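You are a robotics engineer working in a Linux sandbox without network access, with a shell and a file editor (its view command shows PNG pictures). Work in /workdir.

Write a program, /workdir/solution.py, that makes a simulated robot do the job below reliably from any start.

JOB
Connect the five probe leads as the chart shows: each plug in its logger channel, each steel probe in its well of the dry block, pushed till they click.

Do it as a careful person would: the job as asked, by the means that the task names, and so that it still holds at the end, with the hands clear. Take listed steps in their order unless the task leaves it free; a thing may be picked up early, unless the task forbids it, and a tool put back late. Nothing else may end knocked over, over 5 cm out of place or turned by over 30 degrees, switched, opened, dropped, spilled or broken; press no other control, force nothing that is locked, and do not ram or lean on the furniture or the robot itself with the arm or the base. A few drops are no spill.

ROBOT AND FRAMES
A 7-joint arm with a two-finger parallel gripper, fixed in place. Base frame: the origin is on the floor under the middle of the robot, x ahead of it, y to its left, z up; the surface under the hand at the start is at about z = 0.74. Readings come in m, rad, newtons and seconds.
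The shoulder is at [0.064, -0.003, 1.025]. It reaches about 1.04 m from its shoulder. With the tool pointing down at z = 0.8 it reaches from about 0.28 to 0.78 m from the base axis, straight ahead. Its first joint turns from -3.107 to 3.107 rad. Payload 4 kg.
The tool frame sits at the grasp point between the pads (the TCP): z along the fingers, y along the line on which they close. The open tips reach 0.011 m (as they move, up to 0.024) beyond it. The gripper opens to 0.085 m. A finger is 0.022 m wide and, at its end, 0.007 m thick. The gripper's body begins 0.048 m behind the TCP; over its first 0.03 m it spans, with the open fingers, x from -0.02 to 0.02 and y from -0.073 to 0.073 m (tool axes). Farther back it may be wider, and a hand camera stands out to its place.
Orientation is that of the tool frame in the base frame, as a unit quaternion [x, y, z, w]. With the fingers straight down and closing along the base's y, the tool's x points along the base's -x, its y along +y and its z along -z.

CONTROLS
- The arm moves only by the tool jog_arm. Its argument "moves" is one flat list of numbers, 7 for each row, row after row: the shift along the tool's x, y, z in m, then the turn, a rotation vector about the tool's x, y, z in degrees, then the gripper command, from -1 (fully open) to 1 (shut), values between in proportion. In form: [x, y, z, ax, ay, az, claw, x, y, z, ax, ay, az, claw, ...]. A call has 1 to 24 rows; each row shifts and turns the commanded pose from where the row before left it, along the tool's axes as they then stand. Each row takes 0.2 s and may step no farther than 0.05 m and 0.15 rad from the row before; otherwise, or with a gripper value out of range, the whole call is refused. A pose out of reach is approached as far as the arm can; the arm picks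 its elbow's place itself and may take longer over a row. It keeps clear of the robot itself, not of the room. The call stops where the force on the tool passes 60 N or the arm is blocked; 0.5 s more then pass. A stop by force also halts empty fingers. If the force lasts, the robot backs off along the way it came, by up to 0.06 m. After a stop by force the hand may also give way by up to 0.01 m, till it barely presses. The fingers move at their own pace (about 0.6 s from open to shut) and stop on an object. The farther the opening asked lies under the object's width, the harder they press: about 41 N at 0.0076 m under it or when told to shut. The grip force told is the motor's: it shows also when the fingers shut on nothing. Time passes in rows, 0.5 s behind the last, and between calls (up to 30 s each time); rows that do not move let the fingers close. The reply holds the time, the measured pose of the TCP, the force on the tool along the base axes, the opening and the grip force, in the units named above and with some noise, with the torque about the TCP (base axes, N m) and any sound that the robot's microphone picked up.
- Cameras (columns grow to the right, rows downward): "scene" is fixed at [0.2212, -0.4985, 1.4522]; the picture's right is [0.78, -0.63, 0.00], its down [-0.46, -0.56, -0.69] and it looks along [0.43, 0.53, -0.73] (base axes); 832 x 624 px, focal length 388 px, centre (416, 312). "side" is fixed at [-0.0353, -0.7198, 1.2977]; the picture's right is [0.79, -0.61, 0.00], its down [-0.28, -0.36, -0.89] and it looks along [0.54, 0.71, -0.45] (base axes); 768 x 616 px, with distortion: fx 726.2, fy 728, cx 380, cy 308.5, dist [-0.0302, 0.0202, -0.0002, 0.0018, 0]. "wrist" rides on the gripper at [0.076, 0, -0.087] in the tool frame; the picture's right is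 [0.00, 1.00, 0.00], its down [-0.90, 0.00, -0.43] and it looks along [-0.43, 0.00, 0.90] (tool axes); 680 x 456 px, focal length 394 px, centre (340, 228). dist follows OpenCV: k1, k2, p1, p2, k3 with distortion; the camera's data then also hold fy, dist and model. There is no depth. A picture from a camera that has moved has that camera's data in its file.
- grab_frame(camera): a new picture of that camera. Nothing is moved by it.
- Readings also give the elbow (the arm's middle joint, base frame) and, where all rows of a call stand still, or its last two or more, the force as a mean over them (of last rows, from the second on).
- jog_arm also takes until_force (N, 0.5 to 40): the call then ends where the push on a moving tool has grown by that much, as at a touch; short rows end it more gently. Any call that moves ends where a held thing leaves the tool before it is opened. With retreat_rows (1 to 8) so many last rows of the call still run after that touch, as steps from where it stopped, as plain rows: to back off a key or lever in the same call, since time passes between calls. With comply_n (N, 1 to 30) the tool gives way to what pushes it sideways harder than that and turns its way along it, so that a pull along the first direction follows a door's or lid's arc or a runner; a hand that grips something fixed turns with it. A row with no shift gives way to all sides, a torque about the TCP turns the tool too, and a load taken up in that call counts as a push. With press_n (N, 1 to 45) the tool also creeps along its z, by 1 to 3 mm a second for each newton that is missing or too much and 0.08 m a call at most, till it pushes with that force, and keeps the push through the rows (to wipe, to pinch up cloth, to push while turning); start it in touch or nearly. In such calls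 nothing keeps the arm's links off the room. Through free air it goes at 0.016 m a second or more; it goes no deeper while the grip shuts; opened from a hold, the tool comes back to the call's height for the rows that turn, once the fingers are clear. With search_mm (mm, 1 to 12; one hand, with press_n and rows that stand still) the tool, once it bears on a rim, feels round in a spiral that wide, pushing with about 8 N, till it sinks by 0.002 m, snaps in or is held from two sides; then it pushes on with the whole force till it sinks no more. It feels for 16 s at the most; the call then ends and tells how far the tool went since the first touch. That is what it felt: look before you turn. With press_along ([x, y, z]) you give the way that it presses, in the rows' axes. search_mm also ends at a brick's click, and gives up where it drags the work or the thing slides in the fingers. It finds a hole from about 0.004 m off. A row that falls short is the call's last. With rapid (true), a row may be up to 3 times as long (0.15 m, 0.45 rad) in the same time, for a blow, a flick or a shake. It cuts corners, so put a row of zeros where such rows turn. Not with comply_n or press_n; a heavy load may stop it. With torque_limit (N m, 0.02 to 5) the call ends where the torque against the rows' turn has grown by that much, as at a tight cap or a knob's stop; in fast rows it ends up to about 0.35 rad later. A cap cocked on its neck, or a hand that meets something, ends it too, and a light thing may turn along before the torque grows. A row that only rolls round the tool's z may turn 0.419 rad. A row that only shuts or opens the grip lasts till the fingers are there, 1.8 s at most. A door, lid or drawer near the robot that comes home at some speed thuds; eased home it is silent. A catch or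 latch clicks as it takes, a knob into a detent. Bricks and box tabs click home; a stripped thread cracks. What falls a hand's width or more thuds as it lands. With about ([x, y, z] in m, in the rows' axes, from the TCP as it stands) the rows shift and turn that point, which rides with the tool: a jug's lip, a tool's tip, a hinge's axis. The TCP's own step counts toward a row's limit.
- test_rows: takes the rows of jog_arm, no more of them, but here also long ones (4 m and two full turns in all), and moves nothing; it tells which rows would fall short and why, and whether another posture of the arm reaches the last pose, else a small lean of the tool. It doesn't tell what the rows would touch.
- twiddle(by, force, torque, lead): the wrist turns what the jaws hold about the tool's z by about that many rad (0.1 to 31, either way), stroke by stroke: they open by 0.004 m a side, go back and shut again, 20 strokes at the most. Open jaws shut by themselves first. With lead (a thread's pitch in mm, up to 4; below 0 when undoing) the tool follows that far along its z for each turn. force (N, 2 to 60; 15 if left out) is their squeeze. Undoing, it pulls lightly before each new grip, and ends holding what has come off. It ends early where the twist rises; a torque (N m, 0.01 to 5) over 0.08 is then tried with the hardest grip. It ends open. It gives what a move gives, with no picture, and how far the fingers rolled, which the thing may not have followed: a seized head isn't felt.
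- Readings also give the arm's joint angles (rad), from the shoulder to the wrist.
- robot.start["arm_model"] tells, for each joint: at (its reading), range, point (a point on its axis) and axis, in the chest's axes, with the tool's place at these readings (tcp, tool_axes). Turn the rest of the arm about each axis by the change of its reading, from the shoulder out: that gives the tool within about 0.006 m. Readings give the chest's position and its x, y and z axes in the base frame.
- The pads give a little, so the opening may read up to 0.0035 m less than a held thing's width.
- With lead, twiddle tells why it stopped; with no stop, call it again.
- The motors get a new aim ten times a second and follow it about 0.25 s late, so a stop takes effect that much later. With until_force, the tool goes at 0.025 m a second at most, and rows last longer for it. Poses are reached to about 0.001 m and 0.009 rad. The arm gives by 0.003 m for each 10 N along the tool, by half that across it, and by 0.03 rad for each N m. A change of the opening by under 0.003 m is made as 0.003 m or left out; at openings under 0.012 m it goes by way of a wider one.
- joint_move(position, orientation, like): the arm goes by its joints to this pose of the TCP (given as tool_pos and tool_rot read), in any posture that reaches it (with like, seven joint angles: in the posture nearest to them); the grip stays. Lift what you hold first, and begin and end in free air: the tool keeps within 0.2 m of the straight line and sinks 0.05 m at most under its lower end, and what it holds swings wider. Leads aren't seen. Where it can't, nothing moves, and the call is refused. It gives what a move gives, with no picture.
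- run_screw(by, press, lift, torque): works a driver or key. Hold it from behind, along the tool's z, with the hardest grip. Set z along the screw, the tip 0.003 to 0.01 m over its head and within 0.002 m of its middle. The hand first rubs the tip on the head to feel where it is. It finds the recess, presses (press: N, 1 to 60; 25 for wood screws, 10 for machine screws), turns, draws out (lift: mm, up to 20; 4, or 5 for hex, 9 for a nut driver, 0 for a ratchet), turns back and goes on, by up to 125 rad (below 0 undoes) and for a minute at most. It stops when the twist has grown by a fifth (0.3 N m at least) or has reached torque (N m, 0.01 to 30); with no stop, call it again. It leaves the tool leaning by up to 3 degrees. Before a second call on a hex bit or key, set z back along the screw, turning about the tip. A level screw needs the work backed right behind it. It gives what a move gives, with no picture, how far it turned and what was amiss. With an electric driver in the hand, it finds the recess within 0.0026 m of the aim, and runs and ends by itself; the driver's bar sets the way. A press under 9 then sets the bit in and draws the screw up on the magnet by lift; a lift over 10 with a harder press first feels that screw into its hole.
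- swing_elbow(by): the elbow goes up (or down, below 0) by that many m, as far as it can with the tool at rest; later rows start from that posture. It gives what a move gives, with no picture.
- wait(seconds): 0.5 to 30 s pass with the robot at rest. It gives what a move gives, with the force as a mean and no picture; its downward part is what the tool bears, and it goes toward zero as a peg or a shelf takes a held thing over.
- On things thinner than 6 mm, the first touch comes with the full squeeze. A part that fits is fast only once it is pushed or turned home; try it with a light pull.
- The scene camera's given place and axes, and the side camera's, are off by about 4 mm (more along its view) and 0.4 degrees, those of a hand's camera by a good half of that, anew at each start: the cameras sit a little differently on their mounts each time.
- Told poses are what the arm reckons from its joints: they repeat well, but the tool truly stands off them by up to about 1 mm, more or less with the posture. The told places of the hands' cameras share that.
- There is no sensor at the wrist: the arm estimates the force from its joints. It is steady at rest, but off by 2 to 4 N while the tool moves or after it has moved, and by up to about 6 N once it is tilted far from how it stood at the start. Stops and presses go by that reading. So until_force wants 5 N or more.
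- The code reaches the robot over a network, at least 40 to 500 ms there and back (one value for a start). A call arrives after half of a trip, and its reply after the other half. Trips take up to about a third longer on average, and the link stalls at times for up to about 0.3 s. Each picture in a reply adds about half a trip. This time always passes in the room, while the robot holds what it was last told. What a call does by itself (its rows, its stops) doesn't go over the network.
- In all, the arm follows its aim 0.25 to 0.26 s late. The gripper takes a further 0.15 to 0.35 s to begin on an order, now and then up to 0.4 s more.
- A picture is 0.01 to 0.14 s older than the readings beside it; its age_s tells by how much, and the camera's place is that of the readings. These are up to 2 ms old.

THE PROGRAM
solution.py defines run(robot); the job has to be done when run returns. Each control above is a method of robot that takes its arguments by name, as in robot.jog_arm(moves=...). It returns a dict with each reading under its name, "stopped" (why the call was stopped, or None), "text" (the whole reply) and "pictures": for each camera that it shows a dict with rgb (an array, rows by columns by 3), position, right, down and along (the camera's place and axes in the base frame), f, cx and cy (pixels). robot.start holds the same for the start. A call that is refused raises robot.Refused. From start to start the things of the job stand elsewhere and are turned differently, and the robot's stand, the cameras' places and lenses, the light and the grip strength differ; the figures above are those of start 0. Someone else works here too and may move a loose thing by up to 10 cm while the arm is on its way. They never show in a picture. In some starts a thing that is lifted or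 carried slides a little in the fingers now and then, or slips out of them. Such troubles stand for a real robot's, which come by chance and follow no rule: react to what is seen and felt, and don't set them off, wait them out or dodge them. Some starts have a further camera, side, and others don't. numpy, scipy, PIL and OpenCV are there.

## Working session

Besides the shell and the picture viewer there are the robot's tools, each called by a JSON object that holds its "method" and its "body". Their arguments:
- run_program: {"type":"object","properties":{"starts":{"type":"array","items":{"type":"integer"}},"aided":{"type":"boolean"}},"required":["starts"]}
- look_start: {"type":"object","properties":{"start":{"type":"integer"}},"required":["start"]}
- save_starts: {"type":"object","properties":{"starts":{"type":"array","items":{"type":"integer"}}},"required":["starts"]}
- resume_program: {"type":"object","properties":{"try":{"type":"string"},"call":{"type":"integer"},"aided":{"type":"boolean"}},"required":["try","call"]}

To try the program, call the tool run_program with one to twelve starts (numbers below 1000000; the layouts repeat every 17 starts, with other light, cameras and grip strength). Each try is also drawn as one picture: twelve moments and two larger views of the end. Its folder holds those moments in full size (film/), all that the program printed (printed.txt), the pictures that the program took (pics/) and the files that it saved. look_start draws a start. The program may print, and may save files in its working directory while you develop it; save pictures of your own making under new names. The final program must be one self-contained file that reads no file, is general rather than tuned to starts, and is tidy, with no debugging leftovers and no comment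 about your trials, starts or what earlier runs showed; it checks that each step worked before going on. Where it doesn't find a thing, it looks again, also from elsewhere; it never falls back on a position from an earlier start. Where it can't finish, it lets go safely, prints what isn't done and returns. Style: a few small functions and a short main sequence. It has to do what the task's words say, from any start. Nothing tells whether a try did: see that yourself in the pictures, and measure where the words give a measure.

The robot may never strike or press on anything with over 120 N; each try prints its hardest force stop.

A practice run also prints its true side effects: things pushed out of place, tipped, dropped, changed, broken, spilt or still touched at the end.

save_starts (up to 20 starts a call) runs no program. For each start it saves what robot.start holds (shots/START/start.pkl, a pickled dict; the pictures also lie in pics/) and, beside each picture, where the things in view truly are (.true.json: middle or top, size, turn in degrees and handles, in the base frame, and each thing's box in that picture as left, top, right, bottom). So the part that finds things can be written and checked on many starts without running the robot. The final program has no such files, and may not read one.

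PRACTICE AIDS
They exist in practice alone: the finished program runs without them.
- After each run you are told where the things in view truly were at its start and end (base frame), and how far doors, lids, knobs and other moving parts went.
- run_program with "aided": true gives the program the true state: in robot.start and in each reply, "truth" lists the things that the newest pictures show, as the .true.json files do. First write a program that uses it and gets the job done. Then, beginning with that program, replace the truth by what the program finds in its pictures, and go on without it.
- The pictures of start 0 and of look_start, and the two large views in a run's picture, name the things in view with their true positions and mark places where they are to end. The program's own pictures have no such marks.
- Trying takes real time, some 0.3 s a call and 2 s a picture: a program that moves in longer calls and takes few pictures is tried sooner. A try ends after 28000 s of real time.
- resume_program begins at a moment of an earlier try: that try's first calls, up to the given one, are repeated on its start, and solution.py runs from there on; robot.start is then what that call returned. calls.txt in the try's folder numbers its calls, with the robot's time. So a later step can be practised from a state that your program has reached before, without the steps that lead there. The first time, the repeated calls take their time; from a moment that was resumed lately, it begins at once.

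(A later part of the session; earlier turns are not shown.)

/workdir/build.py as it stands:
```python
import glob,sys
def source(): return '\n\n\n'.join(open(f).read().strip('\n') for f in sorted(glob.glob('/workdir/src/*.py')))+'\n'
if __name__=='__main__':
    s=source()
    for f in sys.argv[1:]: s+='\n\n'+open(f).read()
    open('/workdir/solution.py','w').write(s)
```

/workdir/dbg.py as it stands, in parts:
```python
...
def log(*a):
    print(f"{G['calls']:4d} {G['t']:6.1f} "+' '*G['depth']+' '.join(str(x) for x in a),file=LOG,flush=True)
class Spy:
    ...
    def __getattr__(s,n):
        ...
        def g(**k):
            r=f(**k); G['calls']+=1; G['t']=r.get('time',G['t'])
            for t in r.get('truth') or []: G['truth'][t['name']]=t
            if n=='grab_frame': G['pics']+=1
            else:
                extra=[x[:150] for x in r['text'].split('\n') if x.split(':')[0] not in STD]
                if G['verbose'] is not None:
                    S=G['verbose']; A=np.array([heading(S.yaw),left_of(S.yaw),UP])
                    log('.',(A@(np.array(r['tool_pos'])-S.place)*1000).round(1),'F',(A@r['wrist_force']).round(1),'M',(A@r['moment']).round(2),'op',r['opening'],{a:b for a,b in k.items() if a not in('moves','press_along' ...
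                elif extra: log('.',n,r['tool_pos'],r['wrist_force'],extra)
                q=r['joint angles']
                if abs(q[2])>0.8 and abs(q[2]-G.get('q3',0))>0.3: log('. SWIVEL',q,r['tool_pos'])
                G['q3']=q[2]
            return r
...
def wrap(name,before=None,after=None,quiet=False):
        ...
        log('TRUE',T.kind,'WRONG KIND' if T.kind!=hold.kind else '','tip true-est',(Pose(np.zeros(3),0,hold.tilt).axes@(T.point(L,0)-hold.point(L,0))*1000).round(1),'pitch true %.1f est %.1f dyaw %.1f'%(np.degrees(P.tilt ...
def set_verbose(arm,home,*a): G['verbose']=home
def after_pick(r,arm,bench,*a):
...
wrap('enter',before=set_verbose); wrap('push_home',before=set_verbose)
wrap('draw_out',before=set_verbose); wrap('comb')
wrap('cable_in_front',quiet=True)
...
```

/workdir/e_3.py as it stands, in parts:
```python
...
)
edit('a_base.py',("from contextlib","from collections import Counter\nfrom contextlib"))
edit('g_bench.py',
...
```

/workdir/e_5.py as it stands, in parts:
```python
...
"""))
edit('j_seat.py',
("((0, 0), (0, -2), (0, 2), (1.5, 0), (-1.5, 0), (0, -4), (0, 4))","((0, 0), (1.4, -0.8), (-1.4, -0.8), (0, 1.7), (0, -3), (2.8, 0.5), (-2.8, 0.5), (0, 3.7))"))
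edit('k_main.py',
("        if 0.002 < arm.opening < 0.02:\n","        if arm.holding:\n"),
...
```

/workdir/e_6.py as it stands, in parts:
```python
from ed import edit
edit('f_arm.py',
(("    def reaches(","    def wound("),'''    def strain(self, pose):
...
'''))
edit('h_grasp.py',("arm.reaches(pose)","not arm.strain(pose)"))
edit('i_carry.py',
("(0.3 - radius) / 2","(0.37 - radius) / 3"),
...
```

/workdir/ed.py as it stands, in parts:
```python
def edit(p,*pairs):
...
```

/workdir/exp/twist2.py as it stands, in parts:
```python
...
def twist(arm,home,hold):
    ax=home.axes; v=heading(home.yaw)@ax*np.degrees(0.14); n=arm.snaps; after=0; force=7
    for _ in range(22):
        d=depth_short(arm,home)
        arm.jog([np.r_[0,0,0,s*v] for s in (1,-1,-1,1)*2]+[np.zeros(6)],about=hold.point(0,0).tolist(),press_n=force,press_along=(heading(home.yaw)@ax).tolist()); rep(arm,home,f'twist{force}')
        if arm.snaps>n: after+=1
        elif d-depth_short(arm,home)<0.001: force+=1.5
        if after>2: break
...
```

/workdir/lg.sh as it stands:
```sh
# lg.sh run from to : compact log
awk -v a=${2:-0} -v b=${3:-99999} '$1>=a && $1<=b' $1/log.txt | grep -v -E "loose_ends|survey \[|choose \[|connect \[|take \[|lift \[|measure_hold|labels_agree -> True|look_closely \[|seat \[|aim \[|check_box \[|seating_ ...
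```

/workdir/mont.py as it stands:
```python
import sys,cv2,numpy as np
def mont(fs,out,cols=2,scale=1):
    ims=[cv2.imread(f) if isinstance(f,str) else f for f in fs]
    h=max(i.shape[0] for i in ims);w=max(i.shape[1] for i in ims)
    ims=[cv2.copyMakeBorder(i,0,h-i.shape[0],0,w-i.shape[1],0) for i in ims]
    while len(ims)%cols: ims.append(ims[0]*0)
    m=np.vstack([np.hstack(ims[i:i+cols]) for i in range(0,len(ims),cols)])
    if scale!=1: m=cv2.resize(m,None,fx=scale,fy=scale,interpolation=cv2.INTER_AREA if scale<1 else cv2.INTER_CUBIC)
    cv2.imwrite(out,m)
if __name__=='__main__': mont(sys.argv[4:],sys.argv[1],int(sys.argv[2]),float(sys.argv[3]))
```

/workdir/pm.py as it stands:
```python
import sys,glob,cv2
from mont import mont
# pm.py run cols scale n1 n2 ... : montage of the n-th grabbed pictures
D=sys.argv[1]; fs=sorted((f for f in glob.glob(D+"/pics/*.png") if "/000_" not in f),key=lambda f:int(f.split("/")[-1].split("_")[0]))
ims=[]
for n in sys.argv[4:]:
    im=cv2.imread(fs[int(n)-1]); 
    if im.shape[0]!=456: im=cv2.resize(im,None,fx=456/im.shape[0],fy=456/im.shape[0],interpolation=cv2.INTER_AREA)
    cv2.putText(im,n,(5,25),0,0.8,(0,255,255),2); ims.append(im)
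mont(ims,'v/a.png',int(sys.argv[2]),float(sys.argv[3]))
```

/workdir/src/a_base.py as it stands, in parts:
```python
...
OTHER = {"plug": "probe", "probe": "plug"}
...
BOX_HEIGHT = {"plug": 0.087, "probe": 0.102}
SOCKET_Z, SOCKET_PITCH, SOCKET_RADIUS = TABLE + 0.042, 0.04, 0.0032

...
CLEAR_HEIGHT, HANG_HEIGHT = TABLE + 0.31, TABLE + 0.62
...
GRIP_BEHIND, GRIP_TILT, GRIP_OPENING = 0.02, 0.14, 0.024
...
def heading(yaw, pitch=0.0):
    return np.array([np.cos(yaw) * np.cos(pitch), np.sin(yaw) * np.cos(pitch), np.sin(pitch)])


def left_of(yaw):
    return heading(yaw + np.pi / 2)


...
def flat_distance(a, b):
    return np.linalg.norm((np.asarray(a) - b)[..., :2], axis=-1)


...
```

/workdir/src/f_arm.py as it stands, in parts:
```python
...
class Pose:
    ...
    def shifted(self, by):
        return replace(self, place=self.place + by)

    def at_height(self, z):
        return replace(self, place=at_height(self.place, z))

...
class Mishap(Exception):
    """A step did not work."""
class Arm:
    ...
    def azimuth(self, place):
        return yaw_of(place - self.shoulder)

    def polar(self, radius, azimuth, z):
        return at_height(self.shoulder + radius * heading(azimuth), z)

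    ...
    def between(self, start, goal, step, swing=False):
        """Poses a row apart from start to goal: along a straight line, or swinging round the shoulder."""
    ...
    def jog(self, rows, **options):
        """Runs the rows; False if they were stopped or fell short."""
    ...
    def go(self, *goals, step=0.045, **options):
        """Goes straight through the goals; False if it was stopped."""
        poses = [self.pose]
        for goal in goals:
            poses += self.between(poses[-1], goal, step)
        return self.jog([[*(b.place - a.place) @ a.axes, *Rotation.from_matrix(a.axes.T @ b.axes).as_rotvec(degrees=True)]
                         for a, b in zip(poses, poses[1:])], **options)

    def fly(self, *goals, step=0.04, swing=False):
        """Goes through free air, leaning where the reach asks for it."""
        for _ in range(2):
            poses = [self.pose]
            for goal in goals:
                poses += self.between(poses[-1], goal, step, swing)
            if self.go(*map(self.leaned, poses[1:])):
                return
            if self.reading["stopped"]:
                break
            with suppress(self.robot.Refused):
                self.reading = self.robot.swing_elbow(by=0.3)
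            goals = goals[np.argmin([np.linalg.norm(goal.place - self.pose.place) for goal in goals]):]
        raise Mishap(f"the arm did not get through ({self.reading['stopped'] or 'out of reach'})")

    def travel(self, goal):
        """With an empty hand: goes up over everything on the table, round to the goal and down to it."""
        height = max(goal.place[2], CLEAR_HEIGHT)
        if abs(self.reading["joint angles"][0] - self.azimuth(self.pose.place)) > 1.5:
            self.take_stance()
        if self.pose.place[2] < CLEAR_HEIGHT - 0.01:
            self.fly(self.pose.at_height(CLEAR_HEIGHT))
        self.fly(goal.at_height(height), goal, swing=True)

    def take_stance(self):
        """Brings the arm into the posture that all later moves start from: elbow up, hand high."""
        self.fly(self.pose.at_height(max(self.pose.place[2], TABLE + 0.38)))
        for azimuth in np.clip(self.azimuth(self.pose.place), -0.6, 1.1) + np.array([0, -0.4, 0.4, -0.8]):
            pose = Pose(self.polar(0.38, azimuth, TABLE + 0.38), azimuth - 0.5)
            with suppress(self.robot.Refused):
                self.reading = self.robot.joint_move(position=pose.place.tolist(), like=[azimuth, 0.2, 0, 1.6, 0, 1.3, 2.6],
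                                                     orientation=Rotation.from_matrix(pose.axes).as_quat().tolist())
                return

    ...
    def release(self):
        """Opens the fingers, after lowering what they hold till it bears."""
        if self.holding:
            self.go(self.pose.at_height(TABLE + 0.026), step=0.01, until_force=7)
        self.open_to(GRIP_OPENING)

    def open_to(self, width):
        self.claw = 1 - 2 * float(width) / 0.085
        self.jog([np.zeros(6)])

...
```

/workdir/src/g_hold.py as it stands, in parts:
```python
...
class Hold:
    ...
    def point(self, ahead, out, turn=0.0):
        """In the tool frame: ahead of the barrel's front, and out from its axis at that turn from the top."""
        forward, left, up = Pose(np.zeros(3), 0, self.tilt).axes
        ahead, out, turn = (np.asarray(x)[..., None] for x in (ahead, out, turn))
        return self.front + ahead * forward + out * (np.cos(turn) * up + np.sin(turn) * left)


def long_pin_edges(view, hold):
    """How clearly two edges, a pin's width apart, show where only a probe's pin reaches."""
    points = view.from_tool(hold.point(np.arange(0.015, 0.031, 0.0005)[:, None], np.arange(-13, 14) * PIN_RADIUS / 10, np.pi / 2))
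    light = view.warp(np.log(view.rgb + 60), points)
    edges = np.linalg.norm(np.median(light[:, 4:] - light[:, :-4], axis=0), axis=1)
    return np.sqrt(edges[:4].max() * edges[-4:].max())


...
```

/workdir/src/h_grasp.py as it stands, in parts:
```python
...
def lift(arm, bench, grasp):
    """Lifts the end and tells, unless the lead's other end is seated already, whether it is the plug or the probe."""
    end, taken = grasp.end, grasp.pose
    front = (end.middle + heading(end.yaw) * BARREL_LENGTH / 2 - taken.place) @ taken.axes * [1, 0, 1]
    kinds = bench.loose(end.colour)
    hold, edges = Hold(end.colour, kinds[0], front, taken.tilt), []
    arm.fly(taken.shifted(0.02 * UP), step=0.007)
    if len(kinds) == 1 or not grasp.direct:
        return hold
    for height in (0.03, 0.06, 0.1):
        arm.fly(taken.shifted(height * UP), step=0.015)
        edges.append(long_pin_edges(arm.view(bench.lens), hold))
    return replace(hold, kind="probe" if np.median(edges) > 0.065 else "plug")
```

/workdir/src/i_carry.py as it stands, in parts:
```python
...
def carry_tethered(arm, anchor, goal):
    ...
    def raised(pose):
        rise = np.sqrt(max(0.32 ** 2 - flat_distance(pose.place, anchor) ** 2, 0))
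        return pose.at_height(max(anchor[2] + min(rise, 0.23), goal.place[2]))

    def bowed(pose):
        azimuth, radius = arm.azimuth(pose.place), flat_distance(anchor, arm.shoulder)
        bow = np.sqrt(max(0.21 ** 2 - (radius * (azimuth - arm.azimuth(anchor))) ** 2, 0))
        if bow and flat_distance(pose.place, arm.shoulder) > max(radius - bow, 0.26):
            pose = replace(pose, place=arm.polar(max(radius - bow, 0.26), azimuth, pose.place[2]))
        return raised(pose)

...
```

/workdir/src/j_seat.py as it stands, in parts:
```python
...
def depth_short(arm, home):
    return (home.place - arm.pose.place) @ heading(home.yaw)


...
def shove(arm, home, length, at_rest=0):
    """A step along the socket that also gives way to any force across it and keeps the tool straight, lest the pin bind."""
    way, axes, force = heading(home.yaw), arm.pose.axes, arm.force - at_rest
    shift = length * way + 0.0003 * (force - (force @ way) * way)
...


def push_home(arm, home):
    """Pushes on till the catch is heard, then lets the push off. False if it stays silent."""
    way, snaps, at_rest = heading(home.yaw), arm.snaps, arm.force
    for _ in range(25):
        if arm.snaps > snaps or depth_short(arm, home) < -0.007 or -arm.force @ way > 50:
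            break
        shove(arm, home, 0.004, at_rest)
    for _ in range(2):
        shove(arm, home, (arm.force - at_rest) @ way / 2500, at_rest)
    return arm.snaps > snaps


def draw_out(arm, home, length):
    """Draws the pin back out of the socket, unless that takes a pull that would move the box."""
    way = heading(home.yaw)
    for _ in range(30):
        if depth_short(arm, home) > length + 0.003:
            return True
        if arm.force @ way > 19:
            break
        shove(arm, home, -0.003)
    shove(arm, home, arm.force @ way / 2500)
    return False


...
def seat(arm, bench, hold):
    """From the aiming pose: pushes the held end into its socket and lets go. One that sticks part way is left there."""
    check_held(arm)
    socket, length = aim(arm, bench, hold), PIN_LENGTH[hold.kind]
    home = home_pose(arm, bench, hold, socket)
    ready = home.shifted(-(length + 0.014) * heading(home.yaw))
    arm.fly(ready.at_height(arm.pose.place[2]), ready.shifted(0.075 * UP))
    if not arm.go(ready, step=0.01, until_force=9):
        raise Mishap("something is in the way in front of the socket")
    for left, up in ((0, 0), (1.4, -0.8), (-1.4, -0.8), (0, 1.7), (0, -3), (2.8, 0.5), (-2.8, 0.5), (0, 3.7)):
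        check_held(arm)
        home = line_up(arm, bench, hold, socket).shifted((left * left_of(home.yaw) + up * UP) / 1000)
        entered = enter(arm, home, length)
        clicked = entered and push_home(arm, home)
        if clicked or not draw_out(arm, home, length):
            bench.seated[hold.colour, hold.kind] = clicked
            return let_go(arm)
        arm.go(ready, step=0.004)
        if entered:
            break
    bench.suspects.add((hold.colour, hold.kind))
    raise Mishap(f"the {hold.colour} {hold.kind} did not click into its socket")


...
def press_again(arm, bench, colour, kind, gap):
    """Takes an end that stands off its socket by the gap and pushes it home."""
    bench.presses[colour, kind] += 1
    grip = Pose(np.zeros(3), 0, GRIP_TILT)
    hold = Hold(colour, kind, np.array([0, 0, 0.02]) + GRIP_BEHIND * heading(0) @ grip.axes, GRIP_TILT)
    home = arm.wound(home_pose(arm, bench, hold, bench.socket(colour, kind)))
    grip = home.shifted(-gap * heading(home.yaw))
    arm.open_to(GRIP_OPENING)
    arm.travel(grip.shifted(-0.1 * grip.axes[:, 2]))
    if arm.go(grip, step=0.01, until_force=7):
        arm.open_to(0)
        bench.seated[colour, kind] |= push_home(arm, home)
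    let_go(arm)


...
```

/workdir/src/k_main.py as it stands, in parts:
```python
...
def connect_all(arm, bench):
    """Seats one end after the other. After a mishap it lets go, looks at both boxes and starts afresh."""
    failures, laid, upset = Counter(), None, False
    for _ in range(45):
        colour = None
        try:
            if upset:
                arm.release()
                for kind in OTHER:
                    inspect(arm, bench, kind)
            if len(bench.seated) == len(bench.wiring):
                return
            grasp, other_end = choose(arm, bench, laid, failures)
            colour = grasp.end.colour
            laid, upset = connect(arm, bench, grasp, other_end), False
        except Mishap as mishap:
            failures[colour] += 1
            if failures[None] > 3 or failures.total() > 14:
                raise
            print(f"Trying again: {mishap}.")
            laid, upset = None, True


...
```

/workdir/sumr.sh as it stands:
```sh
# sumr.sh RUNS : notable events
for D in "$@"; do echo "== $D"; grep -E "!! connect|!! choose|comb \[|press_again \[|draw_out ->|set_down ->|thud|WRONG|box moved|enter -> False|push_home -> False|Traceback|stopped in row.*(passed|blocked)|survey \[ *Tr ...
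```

```bash
cd /workdir && cat > e_7.py <<'E'
from ed import edit
edit('g_hold.py',
 ("    edges = np.linalg.norm(np.median(light[:, 4:] - light[:, :-4], axis=0), axis=1)\n",
  "    edges = np.clip(np.linalg.norm(np.median(light[:, 4:] - light[:, :-4], axis=0), axis=1), 0.001, 0.15)\n"))
edit('h_grasp.py',
 ('"probe" if np.median(edges) > 0.065 else "plug"','"probe" if np.exp(np.log(edges).mean()) > 0.052 else "plug"'))
edit('f_arm.py',
 (('    def fly(self','    def take_stance'),'''    def fly(self, *goals, step=0.04, swing=False):
        """Goes through free air, leaning where the reach asks for it and cutting past a stretch that is out of reach."""
        poses = [self.pose]
        for goal in goals:
            poses += self.between(poses[-1], goal, step, swing)
        for skip in (1, 4, 8):
            if self.go(*map(self.leaned, poses[skip:] or poses[-1:])):
                return
            if self.reading["stopped"]:
                break
            poses = poses[np.argmin([np.linalg.norm(p.place - self.pose.place) + 0.2 * abs(p.yaw - self.pose.yaw) for p in poses]):]
        raise Mishap(f"the arm did not get through ({self.reading['stopped'] or 'out of reach'})")

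    def travel(self, goal):
        """With an empty hand: goes up over everything on the table, round to the goal and down to it."""
        height, joints = max(goal.place[2], CLEAR_HEIGHT), self.reading["joint angles"]
        if abs(joints[0] - self.azimuth(self.pose.place)) > 1.5 or joints[5] < 0:
            self.take_stance()
        if self.pose.place[2] < CLEAR_HEIGHT - 0.01:
            self.fly(self.pose.at_height(CLEAR_HEIGHT))
        self.fly(goal.at_height(height), goal, swing=True)

'''))
edit('i_carry.py',
 (('        if bow and flat_distance','        return raised(pose)'),'''        wanted = max(radius - bow, 0.26 + 1.2 * max(azimuth - 1.1, 0))
        if bow and flat_distance(pose.place, arm.shoulder) > wanted:
            pose = replace(pose, place=arm.polar(wanted, azimuth, pose.place[2]))
'''))
edit('a_base.py',
 ("SOCKET_Z, SOCKET_PITCH","SAFE_PUSH = {\"plug\": (12, 14, 16, 14, 12), \"probe\": (14, 16, 18, 16, 14)}\nSOCKET_Z, SOCKET_PITCH"))
edit('j_seat.py',
 (('def push_home','def draw_out'),'''def twist(arm, bench, hold, home, force):
    """Presses on with that force while rolling the hand to and fro about the pin, on the side away from the other box."""
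    way = heading(home.yaw) @ arm.pose.axes
    side = np.sign((bench.boxes[OTHER[hold.kind]].middle - home.place) @ left_of(home.yaw))
    strokes = (1, 1, -1, -1) * 4 if abs(home.roll) < 0.33 else (1, -1) * 8
    arm.jog([[0, 0, 0, *8 * side * stroke * way] for stroke in (*strokes, 0)],
            about=hold.point(0, 0).tolist(), press_n=force, press_along=way.tolist())


def push_home(arm, bench, hold, home):
    """Pushes till the catch is heard, then lets the push off; False if it stays silent.

    The boxes stand loose, so an end that takes more than a safe push is twisted in, which needs less.
    """
    way, snaps, at_rest = heading(home.yaw), arm.snaps, arm.force
    force, twisting = SAFE_PUSH[hold.kind][bench.wiring[hold.colour, hold.kind]], False
    for _ in range(30):
        short = depth_short(arm, home)
        if arm.snaps > snaps or short < -0.006 or force > 28:
            break
        twisting |= -arm.force @ way > force - 1
        if twisting:
            twist(arm, bench, hold, home, force)
            force += 3 * int(short - depth_short(arm, home) < 0.0025)
        else:
            shove(arm, home, 0.003, at_rest)
    for _ in range(2):
        shove(arm, home, (arm.force - at_rest) @ way / 2500, at_rest)
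    return arm.snaps > snaps


def push_from_farther_back(arm, bench, hold, home):
    """Takes a new grip on an end that is nearly home, in case it has crept back in the fingers, and pushes again."""
    arm.open_to(GRIP_OPENING)
    arm.go(arm.pose.shifted(-0.007 * heading(home.yaw)), step=0.004)
    arm.open_to(0)
    return push_home(arm, bench, hold, home)


'''),
 ("        clicked = entered and push_home(arm, home)\n","        clicked = entered and (push_home(arm, bench, hold, home) or push_from_farther_back(arm, bench, hold, home))\n"),
 ("bench.seated[colour, kind] |= push_home(arm, home)","bench.seated[colour, kind] |= push_home(arm, bench, hold, home)"))
edit('k_main.py',
 ("                arm.release()\n                for kind","                arm.release()\n                arm.take_stance()\n                for kind"))
E
cat ed.py; python3 e_7.py && python3 - <<'E'
s=open('/workdir/dbg.py').read()
s=s.replace("def set_verbose(arm,home,*a): G['verbose']=home","def set_verbose(*a): G['verbose']=[x for x in a if isinstance(x,Pose)][0]")
s=s.replace("if a not in('moves','press_along')","if a not in('moves','press_along','about')")
s=s.replace("wrap('comb')","wrap('comb'); wrap('push_from_farther_back')")
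open('/workdir/dbg.py','w').write(s)
E
sed -n '/def twist/,/def draw_out/p' src/j_seat.py | head -5; grep -n "wanted" -B4 -A4 src/i_carry.py
```

```text
def edit(p,*pairs):
    p='/workdir/src/'+p; s=open(p).read()
    for a,b in pairs:
        if isinstance(a,tuple):
            i=s.index(a[0]); j=s.index(a[1],i) if a[1] else len(s); s=s[:i]+b+s[j:]
        else:
            assert a in s,(p,a); s=s.replace(a,b)
    open(p,'w').write(s.rstrip()+'\n')
def twist(arm, bench, hold, home, force):
    """Presses on with that force while rolling the hand to and fro about the pin, on the side away from the other box."""
    way = heading(home.yaw) @ arm.pose.axes
    side = np.sign((bench.boxes[OTHER[hold.kind]].middle - home.place) @ left_of(home.yaw))
    strokes = (1, 1, -1, -1) * 4 if abs(home.roll) < 0.33 else (1, -1) * 8
56-
57-    def bowed(pose):
58-        azimuth, radius = arm.azimuth(pose.place), flat_distance(anchor, arm.shoulder)
59-        bow = np.sqrt(max(0.21 ** 2 - (radius * (azimuth - arm.azimuth(anchor))) ** 2, 0))
60:        wanted = max(radius - bow, 0.26 + 1.2 * max(azimuth - 1.1, 0))
61:        if bow and flat_distance(pose.place, arm.shoulder) > wanted:
62:            pose = replace(pose, place=arm.polar(wanted, azimuth, pose.place[2]))
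63-        return raised(pose)
64-
65-    arm.fly(raised(arm.pose), *map(bowed, arm.between(arm.pose, goal, 0.025)), goal, step=0.03)
66-
```

```bash
cd /workdir && python3 - <<'E'
from ed import edit
edit('j_seat.py',
 ('''crept back in the fingers, and pushes again."""
''','''crept back in the fingers, and pushes again."""
    if depth_short(arm, home) > 0.001:
        return False
'''))
E
python3 build.py dbg.py && python3 -c "import solution"
```

```text
(no output)
```

{"method": "run_program", "body": {"starts": [21,22,23,24,28,30], "aided": true}}

```text
start 21: the program ran to its end; ended at 886 s after 520 calls; force stops 0; side effects: none; picture: runs/027_start21/film.png
truly, at the start (base frame, m): red lead middle [0.494, 0.196, 0.743]; red plug middle [0.363, 0.193, 0.747], turned -80.0 degrees; red probe middle [0.355, 0.151, 0.747], turned -80.0 degrees; yellow lead middle [0.502, -0.364, 0.743]; yellow plug middle [0.371, -0.357, 0.747], turned -84.0 degrees; yellow probe middle [0.36, -0.399, 0.747], turned -84.0 degrees; green lead middle [0.602, 0.412, 0.743]; green plug middle [0.471, 0.405, 0.747], turned -78.0 degrees; green probe middle [0.464, 0.363, 0.747], turned -78.0 degrees; blue lead middle [0.656, -0.466, 0.743]; blue plug middle [0.528, -0.44, 0.747], turned -93.0 degrees; blue probe middle [0.511, -0.48, 0.747], turned -93.0 degrees; white lead middle [0.456, 0.345, 0.743]; white plug middle [0.33, 0.31, 0.747], turned -66.0 degrees; white probe middle [0.333, 0.268, 0.747], turned -66.0 degrees; probe logger middle [0.511, 0.057, 0.783], turned -83.0 degrees
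truly, at the end (base frame, m): red lead middle [0.361, -0.019, 0.763]; red plug middle [0.436, 0.128, 0.782], turned -83.0 degrees; red probe middle [0.434, -0.176, 0.782], turned 85.0 degrees; yellow lead middle [0.332, -0.002, 0.755]; yellow plug middle [0.442, 0.089, 0.782], turned 97.0 degrees; yellow probe middle [0.441, -0.096, 0.782], turned 85.0 degrees; green lead middle [0.357, -0.099, 0.786]; green plug middle [0.446, 0.049, 0.782], turned -83.0 degrees; green probe middle [0.427, -0.256, 0.782], turned 85.0 degrees; blue lead middle [0.334, -0.046, 0.758]; blue plug middle [0.451, 0.009, 0.782], turned 97.0 degrees; blue probe middle [0.438, -0.136, 0.782], turned -95.0 degrees; white lead middle [0.335, -0.089, 0.768]; white plug middle [0.456, -0.03, 0.782], turned -83.0 degrees; white probe middle [0.43, -0.216, 0.782], turned 85.0 degrees; dry block middle [0.484, -0.18, 0.791], turned -95.0 degrees
All five leads are connected.
 calls 520 pics 112 t 886.3 real 1714 cpu 68

start 22: the program ran to its end; ended at 893 s after 529 calls; force stops 0; side effects: none; picture: runs/027_start22/film.png
truly, at the start (base frame, m): red lead middle [0.457, 0.202, 0.743]; red plug middle [0.346, 0.162, 0.747], turned -83.0 degrees; red probe middle [0.335, 0.121, 0.747], turned -83.0 degrees; yellow lead middle [0.459, -0.244, 0.744]; yellow plug middle [0.351, -0.165, 0.747], turned -107.0 degrees; yellow probe middle [0.325, -0.198, 0.747], turned -107.0 degrees; green lead middle [0.451, 0.41, 0.743]; green plug middle [0.326, 0.373, 0.747], turned -64.0 degrees; green probe middle [0.329, 0.33, 0.747], turned -64.0 degrees; blue lead middle [0.452, -0.309, 0.743]; blue plug middle [0.324, -0.334, 0.747], turned -70.0 degrees; blue probe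 middle [0.323, -0.377, 0.747], turned -70.0 degrees; white lead middle [0.672, 0.304, 0.743]; white plug middle [0.557, 0.366, 0.747], turned -109.0 degrees; white probe middle [0.53, 0.333, 0.747], turned -109.0 degrees; probe logger middle [0.526, 0.095, 0.783], turned -94.0 degrees
truly, at the end (base frame, m): red lead middle [0.405, 0.037, 0.76]; red plug middle [0.467, 0.179, 0.782], turned -94.0 degrees; red probe middle [0.474, -0.13, 0.782], turned 90.0 degrees; yellow lead middle [0.362, 0.069, 0.77]; yellow plug middle [0.464, 0.14, 0.782], turned -94.0 degrees; yellow probe middle [0.474, -0.05, 0.782], turned 90.0 degrees; green lead middle [0.391, -0.05, 0.773]; green plug middle [0.461, 0.1, 0.782], turned -95.0 degrees; green probe middle [0.474, -0.21, 0.782], turned 90.0 degrees; blue lead middle [0.352, -0.014, 0.758]; blue plug middle [0.458, 0.06, 0.782], turned 86.0 degrees; blue probe middle [0.474, -0.09, 0.782], turned 90.0 degrees; white lead middle [0.361, -0.074, 0.762]; white plug middle [0.455, 0.02, 0.782], turned -93.0 degrees; white probe middle [0.475, -0.17, 0.782], turned 90.0 degrees; dry block middle [0.525, -0.13, 0.791], turned -90.0 degrees
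All five leads are connected.
 calls 529 pics 112 t 892.9 real 1664 cpu 68

start 23: the program ran to its end; ended at 956 s after 496 calls; force stops 0; side effects: tp logger tipped; picture: runs/027_start23/film.png
truly, at the start (base frame, m): red lead middle [0.349, 0.428, 0.743]; red plug middle [0.272, 0.346, 0.747], turned -63.0 degrees; red probe middle [0.277, 0.303, 0.747], turned -63.0 degrees; yellow lead middle [0.704, 0.061, 0.743]; yellow plug middle [0.595, -0.012, 0.747], turned -48.0 degrees; yellow probe middle [0.61, -0.052, 0.747], turned -48.0 degrees; green lead middle [0.355, 0.631, 0.744]; green plug middle [0.222, 0.628, 0.747], turned -82.0 degrees; green probe middle [0.218, 0.588, 0.747], turned -78.0 degrees; blue lead middle [0.914, 0.072, 0.743]; blue plug middle [0.788, 0.036, 0.747], turned -65.0 degrees; blue probe middle [0.791, -0.007, 0.747], turned -65.0 degrees; white lead middle [0.312, 0.547, 0.743]; white plug middle [0.204, 0.472, 0.747], turned -44.0 degrees; white probe middle [0.222, 0.433, 0.747], turned -44.0 degrees; probe logger middle [0.455, 0.364, 0.783], turned -44.0 degrees
truly, at the end (base frame, m): red lead middle [0.528, -0.04, 0.749]; red plug middle [0.719, -0.081, 0.748], turned 77.0 degrees; red probe middle [0.517, 0.121, 0.782], turned 126.0 degrees; yellow lead middle [0.37, 0.226, 0.841]; yellow plug middle [0.412, 0.319, 0.855], turned -139.0 degrees; yellow probe middle [0.469, 0.185, 0.782], turned 126.0 degrees; green lead middle [0.463, 0.175, 0.819]; green plug middle [0.448, 0.336, 0.855], turned -156.0 degrees; green probe middle [0.564, 0.057, 0.782], turned 126.0 degrees; blue lead middle [0.914, 0.072, 0.743]; blue plug middle [0.788, 0.036, 0.747], turned -65.0 degrees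; blue probe middle [0.791, -0.007, 0.747], turned -65.0 degrees; white lead middle [0.468, -0.05, 0.732]; white plug middle [0.619, -0.081, 0.748], turned 106.0 degrees; white probe middle [0.54, 0.089, 0.782], turned 127.0 degrees; probe logger middle [0.447, 0.338, 0.79], turned 26.0 degrees
Trying again: the socket for the white plug does not show where it was.
Trying again: the box for the plugs was lost from sight.
Trying again: the box for the plugs was lost from sight.
Trying again: the box for the plugs was lost from sight.
Stopped: the box for the plugs was lost from sight.
Not connected: blue plug, blue probe, white plug.
 calls 496 pics 122 t 955.9 real 1675 cpu 81

start 24: the program ran to its end; ended at 1013 s after 530 calls; force stops 0; side effects: none; picture: runs/027_start24/film.png
truly, at the start (base frame, m): red lead middle [0.29, 0.645, 0.743]; red plug middle [0.184, 0.579, 0.747], turned -56.0 degrees; red probe middle [0.194, 0.537, 0.747], turned -56.0 degrees; yellow lead middle [0.555, 0.178, 0.743]; yellow plug middle [0.424, 0.153, 0.747], turned -59.0 degrees; yellow probe middle [0.432, 0.111, 0.747], turned -59.0 degrees; green lead middle [0.129, 0.653, 0.743]; green plug middle [0.002, 0.621, 0.747], turned -67.0 degrees; green probe middle [0.003, 0.578, 0.747], turned -67.0 degrees; blue lead middle [0.691, 0.145, 0.743]; blue plug middle [0.596, 0.055, 0.747], turned -38.0 degrees; blue probe middle [0.618, 0.018, 0.747], turned -38.0 degrees; white lead middle [0.173, 0.606, 0.744]; white plug middle [0.09, 0.525, 0.747], turned -62.0 degrees; white probe middle [0.095, 0.483, 0.747], turned -62.0 degrees; probe logger middle [0.288, 0.43, 0.783], turned -19.0 degrees
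truly, at the end (base frame, m): red lead middle [0.271, 0.256, 0.766]; red plug middle [0.191, 0.393, 0.782], turned 162.0 degrees; red probe middle [0.452, 0.259, 0.782], turned 130.0 degrees; yellow lead middle [0.243, 0.31, 0.759]; yellow plug middle [0.228, 0.381, 0.782], turned 160.0 degrees; yellow probe middle [0.4, 0.319, 0.782], turned 131.0 degrees; green lead middle [0.354, 0.207, 0.766]; green plug middle [0.266, 0.369, 0.782], turned 161.0 degrees; green probe middle [0.504, 0.198, 0.782], turned -49.0 degrees; blue lead middle [0.302, 0.21, 0.755]; blue plug middle [0.304, 0.354, 0.782], turned 161.0 degrees; blue probe middle [0.427, 0.29, 0.782], turned -49.0 degrees; white lead middle [0.337, 0.201, 0.763]; white plug middle [0.342, 0.342, 0.782], turned -20.0 degrees; white probe middle [0.479, 0.229, 0.782], turned 130.0 degrees; dry block middle [0.491, 0.292, 0.791], turned -49.0 degrees
All five leads are connected.
 calls 530 pics 112 t 1012.7 real 1830 cpu 66

start 28: the program ran to its end; ended at 1227 s after 667 calls; force stops 0; side effects: none; picture: runs/027_start28/film.png
truly, at the start (base frame, m): red lead middle [0.83, 0.245, 0.743]; red plug middle [0.709, 0.288, 0.747], turned -107.0 degrees; red probe middle [0.683, 0.254, 0.747], turned -107.0 degrees; yellow lead middle [0.797, -0.293, 0.743]; yellow plug middle [0.669, -0.268, 0.747], turned -92.0 degrees; yellow probe middle [0.652, -0.307, 0.747], turned -92.0 degrees; green lead middle [0.771, 0.435, 0.744]; green plug middle [0.644, 0.464, 0.747], turned -94.0 degrees; green probe middle [0.625, 0.425, 0.747], turned -94.0 degrees; blue lead middle [0.575, -0.259, 0.743]; blue plug middle [0.459, -0.23, 0.747], turned -54.0 degrees; blue probe middle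 [0.471, -0.271, 0.747], turned -54.0 degrees; white lead middle [0.691, 0.404, 0.743]; white plug middle [0.562, 0.38, 0.747], turned -70.0 degrees; white probe middle [0.562, 0.337, 0.747], turned -70.0 degrees; probe logger middle [0.648, 0.089, 0.783], turned -85.0 degrees
truly, at the end (base frame, m): red lead middle [0.519, 0.004, 0.756]; red plug middle [0.576, 0.163, 0.782], turned 95.0 degrees; red probe middle [0.615, -0.143, 0.782], turned 97.0 degrees; yellow lead middle [0.525, 0.008, 0.77]; yellow plug middle [0.58, 0.123, 0.782], turned -86.0 degrees; yellow probe middle [0.605, -0.063, 0.782], turned 98.0 degrees; green lead middle [0.523, -0.083, 0.769]; green plug middle [0.582, 0.083, 0.782], turned -84.0 degrees; green probe middle [0.626, -0.222, 0.782], turned 97.0 degrees; blue lead middle [0.504, -0.057, 0.754]; blue plug middle [0.587, 0.043, 0.782], turned -85.0 degrees; blue probe middle [0.611, -0.103, 0.782], turned 97.0 degrees; white lead middle [0.502, -0.105, 0.761]; white plug middle [0.59, 0.003, 0.782], turned 96.0 degrees; white probe middle [0.62, -0.182, 0.782], turned -83.0 degrees; probe logger middle [0.648, 0.089, 0.783], turned -85.0 degrees
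Trying again: the arm did not get through (stopped in row 3: the held thing left the tool; the commanded pose is now the measured one).
Trying again: the arm did not get through (stopped in row 8: the held thing left the tool; the commanded pose is now the measured one).
All five leads are connected.
 calls 667 pics 137 t 1226.9 real 2024 cpu 77

start 30: the program ran to its end; ended at 951 s after 527 calls; force stops 0; side effects: none; picture: runs/027_start30/film.png
truly, at the start (base frame, m): red lead middle [0.473, 0.13, 0.743]; red plug middle [0.349, 0.092, 0.747], turned -65.0 degrees; red probe middle [0.352, 0.049, 0.747], turned -65.0 degrees; yellow lead middle [0.457, -0.282, 0.812]; yellow plug middle [0.379, -0.28, 0.747], turned -79.0 degrees; yellow probe middle [0.372, -0.322, 0.747], turned -79.0 degrees; green lead middle [0.487, 0.33, 0.743]; green plug middle [0.359, 0.355, 0.747], turned -92.0 degrees; green probe middle [0.342, 0.316, 0.747], turned -92.0 degrees; blue lead middle [0.48, -0.4, 0.743]; blue plug middle [0.351, -0.38, 0.747], turned -90.0 degrees; blue probe middle [0.336, -0.42, 0.747], turned -90.0 degrees; white lead middle [0.472, 0.197, 0.743]; white plug middle [0.366, 0.218, 0.747], turned -125.0 degrees; white probe middle [0.331, 0.194, 0.747], turned -125.0 degrees; dry block middle [0.513, -0.229, 0.791], turned -81.0 degrees
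truly, at the end (base frame, m): red lead middle [0.362, -0.102, 0.765]; red plug middle [0.413, 0.072, 0.782], turned 94.0 degrees; red probe middle [0.462, -0.237, 0.782], turned -80.0 degrees; yellow lead middle [0.319, -0.082, 0.768]; yellow plug middle [0.416, 0.032, 0.782], turned 93.0 degrees; yellow probe middle [0.451, -0.158, 0.782], turned 98.0 degrees; green lead middle [0.353, -0.172, 0.774]; green plug middle [0.419, -0.008, 0.782], turned 93.0 degrees; green probe middle [0.477, -0.316, 0.782], turned 99.0 degrees; blue lead middle [0.324, -0.169, 0.765]; blue plug middle [0.421, -0.048, 0.782], turned 94.0 degrees; blue probe middle [0.457, -0.198, 0.782], turned -75.0 degrees; white lead middle [0.382, -0.209, 0.772]; white plug middle [0.423, -0.088, 0.782], turned 93.0 degrees; white probe middle [0.469, -0.277, 0.782], turned 99.0 degrees; dry block middle [0.513, -0.229, 0.791], turned -81.0 degrees
All five leads are connected.
 calls 527 pics 114 t 951.3 real 1712 cpu 66
```

```bash
cd /workdir; bash sumr.sh runs/027_start*
```

```text
== runs/027_start21
== runs/027_start22
 85 161.3 box moved probe [-1. -1.9] 0.21
 124 228.6 box moved probe [1.1 1.7] -0.16
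 221 383.3 box moved probe [0.9 1.9] -0.11
 284 479.1 box moved probe [-0.8 -1.9] 0.12
 322 541.0 box moved probe [0.8 2.1] -0.19
 383 648.1 box moved probe [-0.7 -2.2] 0.19
 423 713.3 box moved probe [0.6 2.1] -0.21
 486 825.1 box moved probe [-0.9 -1.9] 0.18
== runs/027_start23
 410 819.0 set_down -> [ 0.6347 -0.0413 0.74 ]
 410 819.0 !! connect the socket for the white plug does not show where it was
== runs/027_start24
 126 251.6 comb [ green plug]
== runs/027_start28
 150 287.4 set_down -> [0.5562 0.2768 0.74 ]
 165 313.8 !! connect the arm did not get through (stopped in row 3: the held thing left the tool; 
 214 413.4 enter -> False
 217 416.8 draw_out -> True
 223 423.9 enter -> False
 226 427.2 draw_out -> True
 232 434.3 enter -> False
 234 436.6 draw_out -> True
 272 488.0 . jog_arm [0.4588, 0.039, 0.992] [2.4, 2.8, -1.6] ['heard: thud', 'stopped in row 8: the held thing left the tool; 
 272 488.0 !! connect the arm did not get through (stopped in row 8: the held thing left the tool; 
 451 832.9 set_down -> [ 0.5381 -0.3279 0.74 ]
 569 1046.6 set_down -> [0.5554 0.2869 0.74 ]
== runs/027_start30
 53 139.0 set_down -> [ 0.3969 -0.4797 0.74 ]
```

View /workdir/runs/027_start23/film.png

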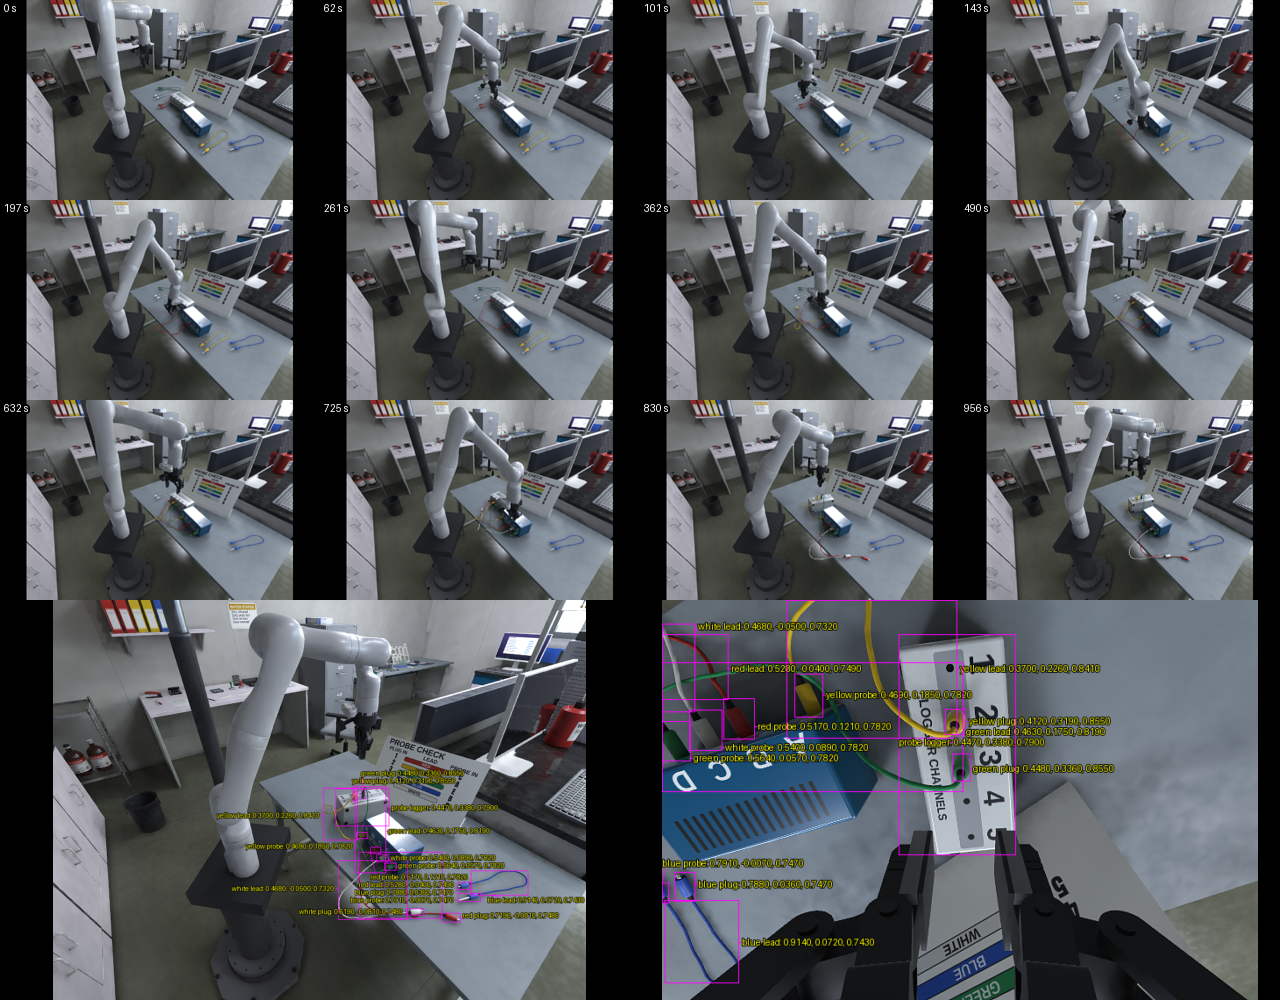

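```bash
cd /workdir && W=230 bash lg.sh runs/027_start23 335 416 | grep -v -E "^ *[0-9]+ [0-9.]+ \. \[" | head -70
```

```text
 336 661.0 take -> G(E(white [0.2321 0.4425] y3.96 q1969) P([0.2373 0.4482 0.7669] y-2.32 t0.14 r-0.00) direct=True c0.00)
 339 663.7 view 77 P([0.2372 0.4486 0.7974] y-2.32 t0.14 r-0.00) q3,7 0.044 -0.265
 339 663.7 long_pin_edges -> 0.15
 341 665.6 view 78 P([0.237 0.448 0.8272] y-2.32 t0.14 r-0.00) q3,7 0.044 -0.272
 341 665.6 long_pin_edges -> 0.15
 343 667.9 view 79 P([0.2373 0.4482 0.8666] y-2.32 t0.14 r-0.00) q3,7 0.044 -0.283
 343 667.9 long_pin_edges -> 0.15
 343 667.9 TRUE probe tip true-est [-1.9 0. 0.3] pitch true 0.0 est 0.0 dyaw 0.0
 343 667.9 lift -> H(white probe [-0.0197 0. 0.0229] t0.142)
 343 667.9 landing_spot -> [0.2753 0.3085 0.74 ]
 343 667.9 carry_hanging [ H(white probe [-0.0197 0. 0.0229] t0.142) [0.204 0.4715 0.747 ] [0.2753 0.3085 0.74 ]]
 349 687.0 scene 80 seat
 350 687.0 view 81 P([0.477 0.0668 0.9165] y-5.64 t0.14 r-0.00) q3,7 0.81 -2.129
 350 687.0 aim -> [0.5405 0.0894 0.782 ]
 353 693.5 view 82 P([0.4784 0.0435 0.8017] y-5.64 t0.14 r0.00) q3,7 0.583 -1.777
 353 693.5 TRUE probe tip true-est [-1.6 -0.4 0.1] pitch true 0.0 est -0.1 dyaw 0.2
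 353 693.5 line_up -> P([0.5223 0.0756 0.8016] y-5.64 t0.14 r0.00)
 353 693.5 enter [ P([0.5223 0.0756 0.8016] y-5.64 t0.14 r0.00) 0.0400]
 355 698.3 enter -> True
 367 720.7 push_home -> True
 372 728.2 view 83 P([0.5181 0.1222 0.9897] y-5.63 t0.00 r0.00) q3,7 0.794 -2.403
 372 728.2 connect -> [white [0.2753 0.3085 0.74 ]]
 375 734.0 view 84 P([0.2716 0.2953 1.0096] y-4.92 t-0.00 r0.00) q3,7 0.576 -2.601
 375 734.0 OPT white [(8.1, 0, 1154)]
 379 740.5 view 85 P([0.3072 0.5386 1.049 ] y-4.73 t-0.00 r0.00) q3,7 0.487 -2.567
 381 743.3 view 86 P([0.1937 0.3961 1.0495] y-4.61 t0.01 r-0.00) q3,7 0.478 -2.581
 383 746.9 view 87 P([0.3776 0.1419 1.0515] y-5.43 t-0.01 r-0.00) q3,7 0.791 -2.601
 385 750.9 view 88 P([ 0.6017 -0.0828 1.0499] y-6.02 t0.00 r0.00) q3,7 0.911 -2.377
 387 754.4 view 89 P([0.7593 0.0105 1.0513] y-5.87 t0.19 r-0.08) q3,7 0.791 -2.559
 387 754.4 OPT blue [(3.1, 0, 2404), (3.3, 0, 2067)]
 387 754.4 OPT white [(6.4, 1, 826)]
 387 754.4 choose -> [G(E(white [0.2972 0.2835] y1.75 q826) P([0.3024 0.2716 0.7663] y-4.53 t0.14 r0.00) direct=True c6.38) [0.5406 0.089 0.782 ]]
 390 763.5 view 90 P([0.3013 0.2708 0.8764] y-4.53 t0.14 r0.00) q3,7 0.515 -1.689
 390 763.5 look_closely -> G(E(white [0.2972 0.2833] y1.73 q2028) P([0.3022 0.2713 0.7663] y-4.55 t0.14 r0.00) direct=True c6.20)
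 396 780.3 take -> G(E(white [0.2972 0.2833] y1.73 q2028) P([0.3016 0.2713 0.7667] y-4.55 t0.14 r-0.00) direct=True c6.20)
 397 781.8 TRUE plug tip true-est [-2.3 1.2 0.2] pitch true -3.0 est 0.0 dyaw 1.7
 397 781.8 lift -> H(white plug [-0.0245 0. 0.0234] t0.142)
 397 781.8 carry_tethered [ [0.5406 0.089 0.782 ] P([0.4154 0.2386 0.9168] y-5.49 t0.14 r0.00)]
 398 786.3 . jog_arm [0.4151, 0.2382, 0.9167] [1.2, 0.0, 1.4] ['heard: pop']
 399 786.3 scene 91 seat
 400 786.3 view 92 P([0.4151 0.2382 0.9167] y-5.49 t0.14 r0.00) q3,7 0.773 -2.475
 400 786.3 labels_agree -> False
 402 788.7 view 93 P([0.3984 0.235 0.9176] y-5.49 t0.14 r0.00) q3,7 0.785 -2.505
 402 788.7 labels_agree -> False
 404 790.5 view 94 P([0.4113 0.2202 0.9157] y-5.49 t0.14 r0.00) q3,7 0.778 -2.44
 404 790.5 labels_agree -> False
 404 790.5 !! aim the socket for the white plug does not show where it was
 404 790.5 !! seat the socket for the white plug does not show where it was
 404 790.5 set_down [ G(E(white [0.2972 0.2833] y1.73 q2028) P([0.3016 0.2713 0.7667] y-4.55 t0.14 r-0.00) direct=True c6.20) [0.5406 0.089 0.782 ]]
 404 790.5 carry_tethered [ [0.5406 0.089 0.782 ] P([ 0.6347 -0.0413 0.9087] y-0.94 t0.14 r-0.00)]
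 410 819.0 set_down -> [ 0.6347 -0.0413 0.74 ]
 410 819.0 !! connect the socket for the white plug does not show where it was
 415 829.6 view 95 P([0.4206 0.3301 0.9889] y0.34 t0.00 r-0.00) q3,7 -0.541 2.51
```

```bash
cd /workdir && python3 pm.py runs/027_start23 3 0.9 80 84 86 90 91 92
```

```text
(no output)
```

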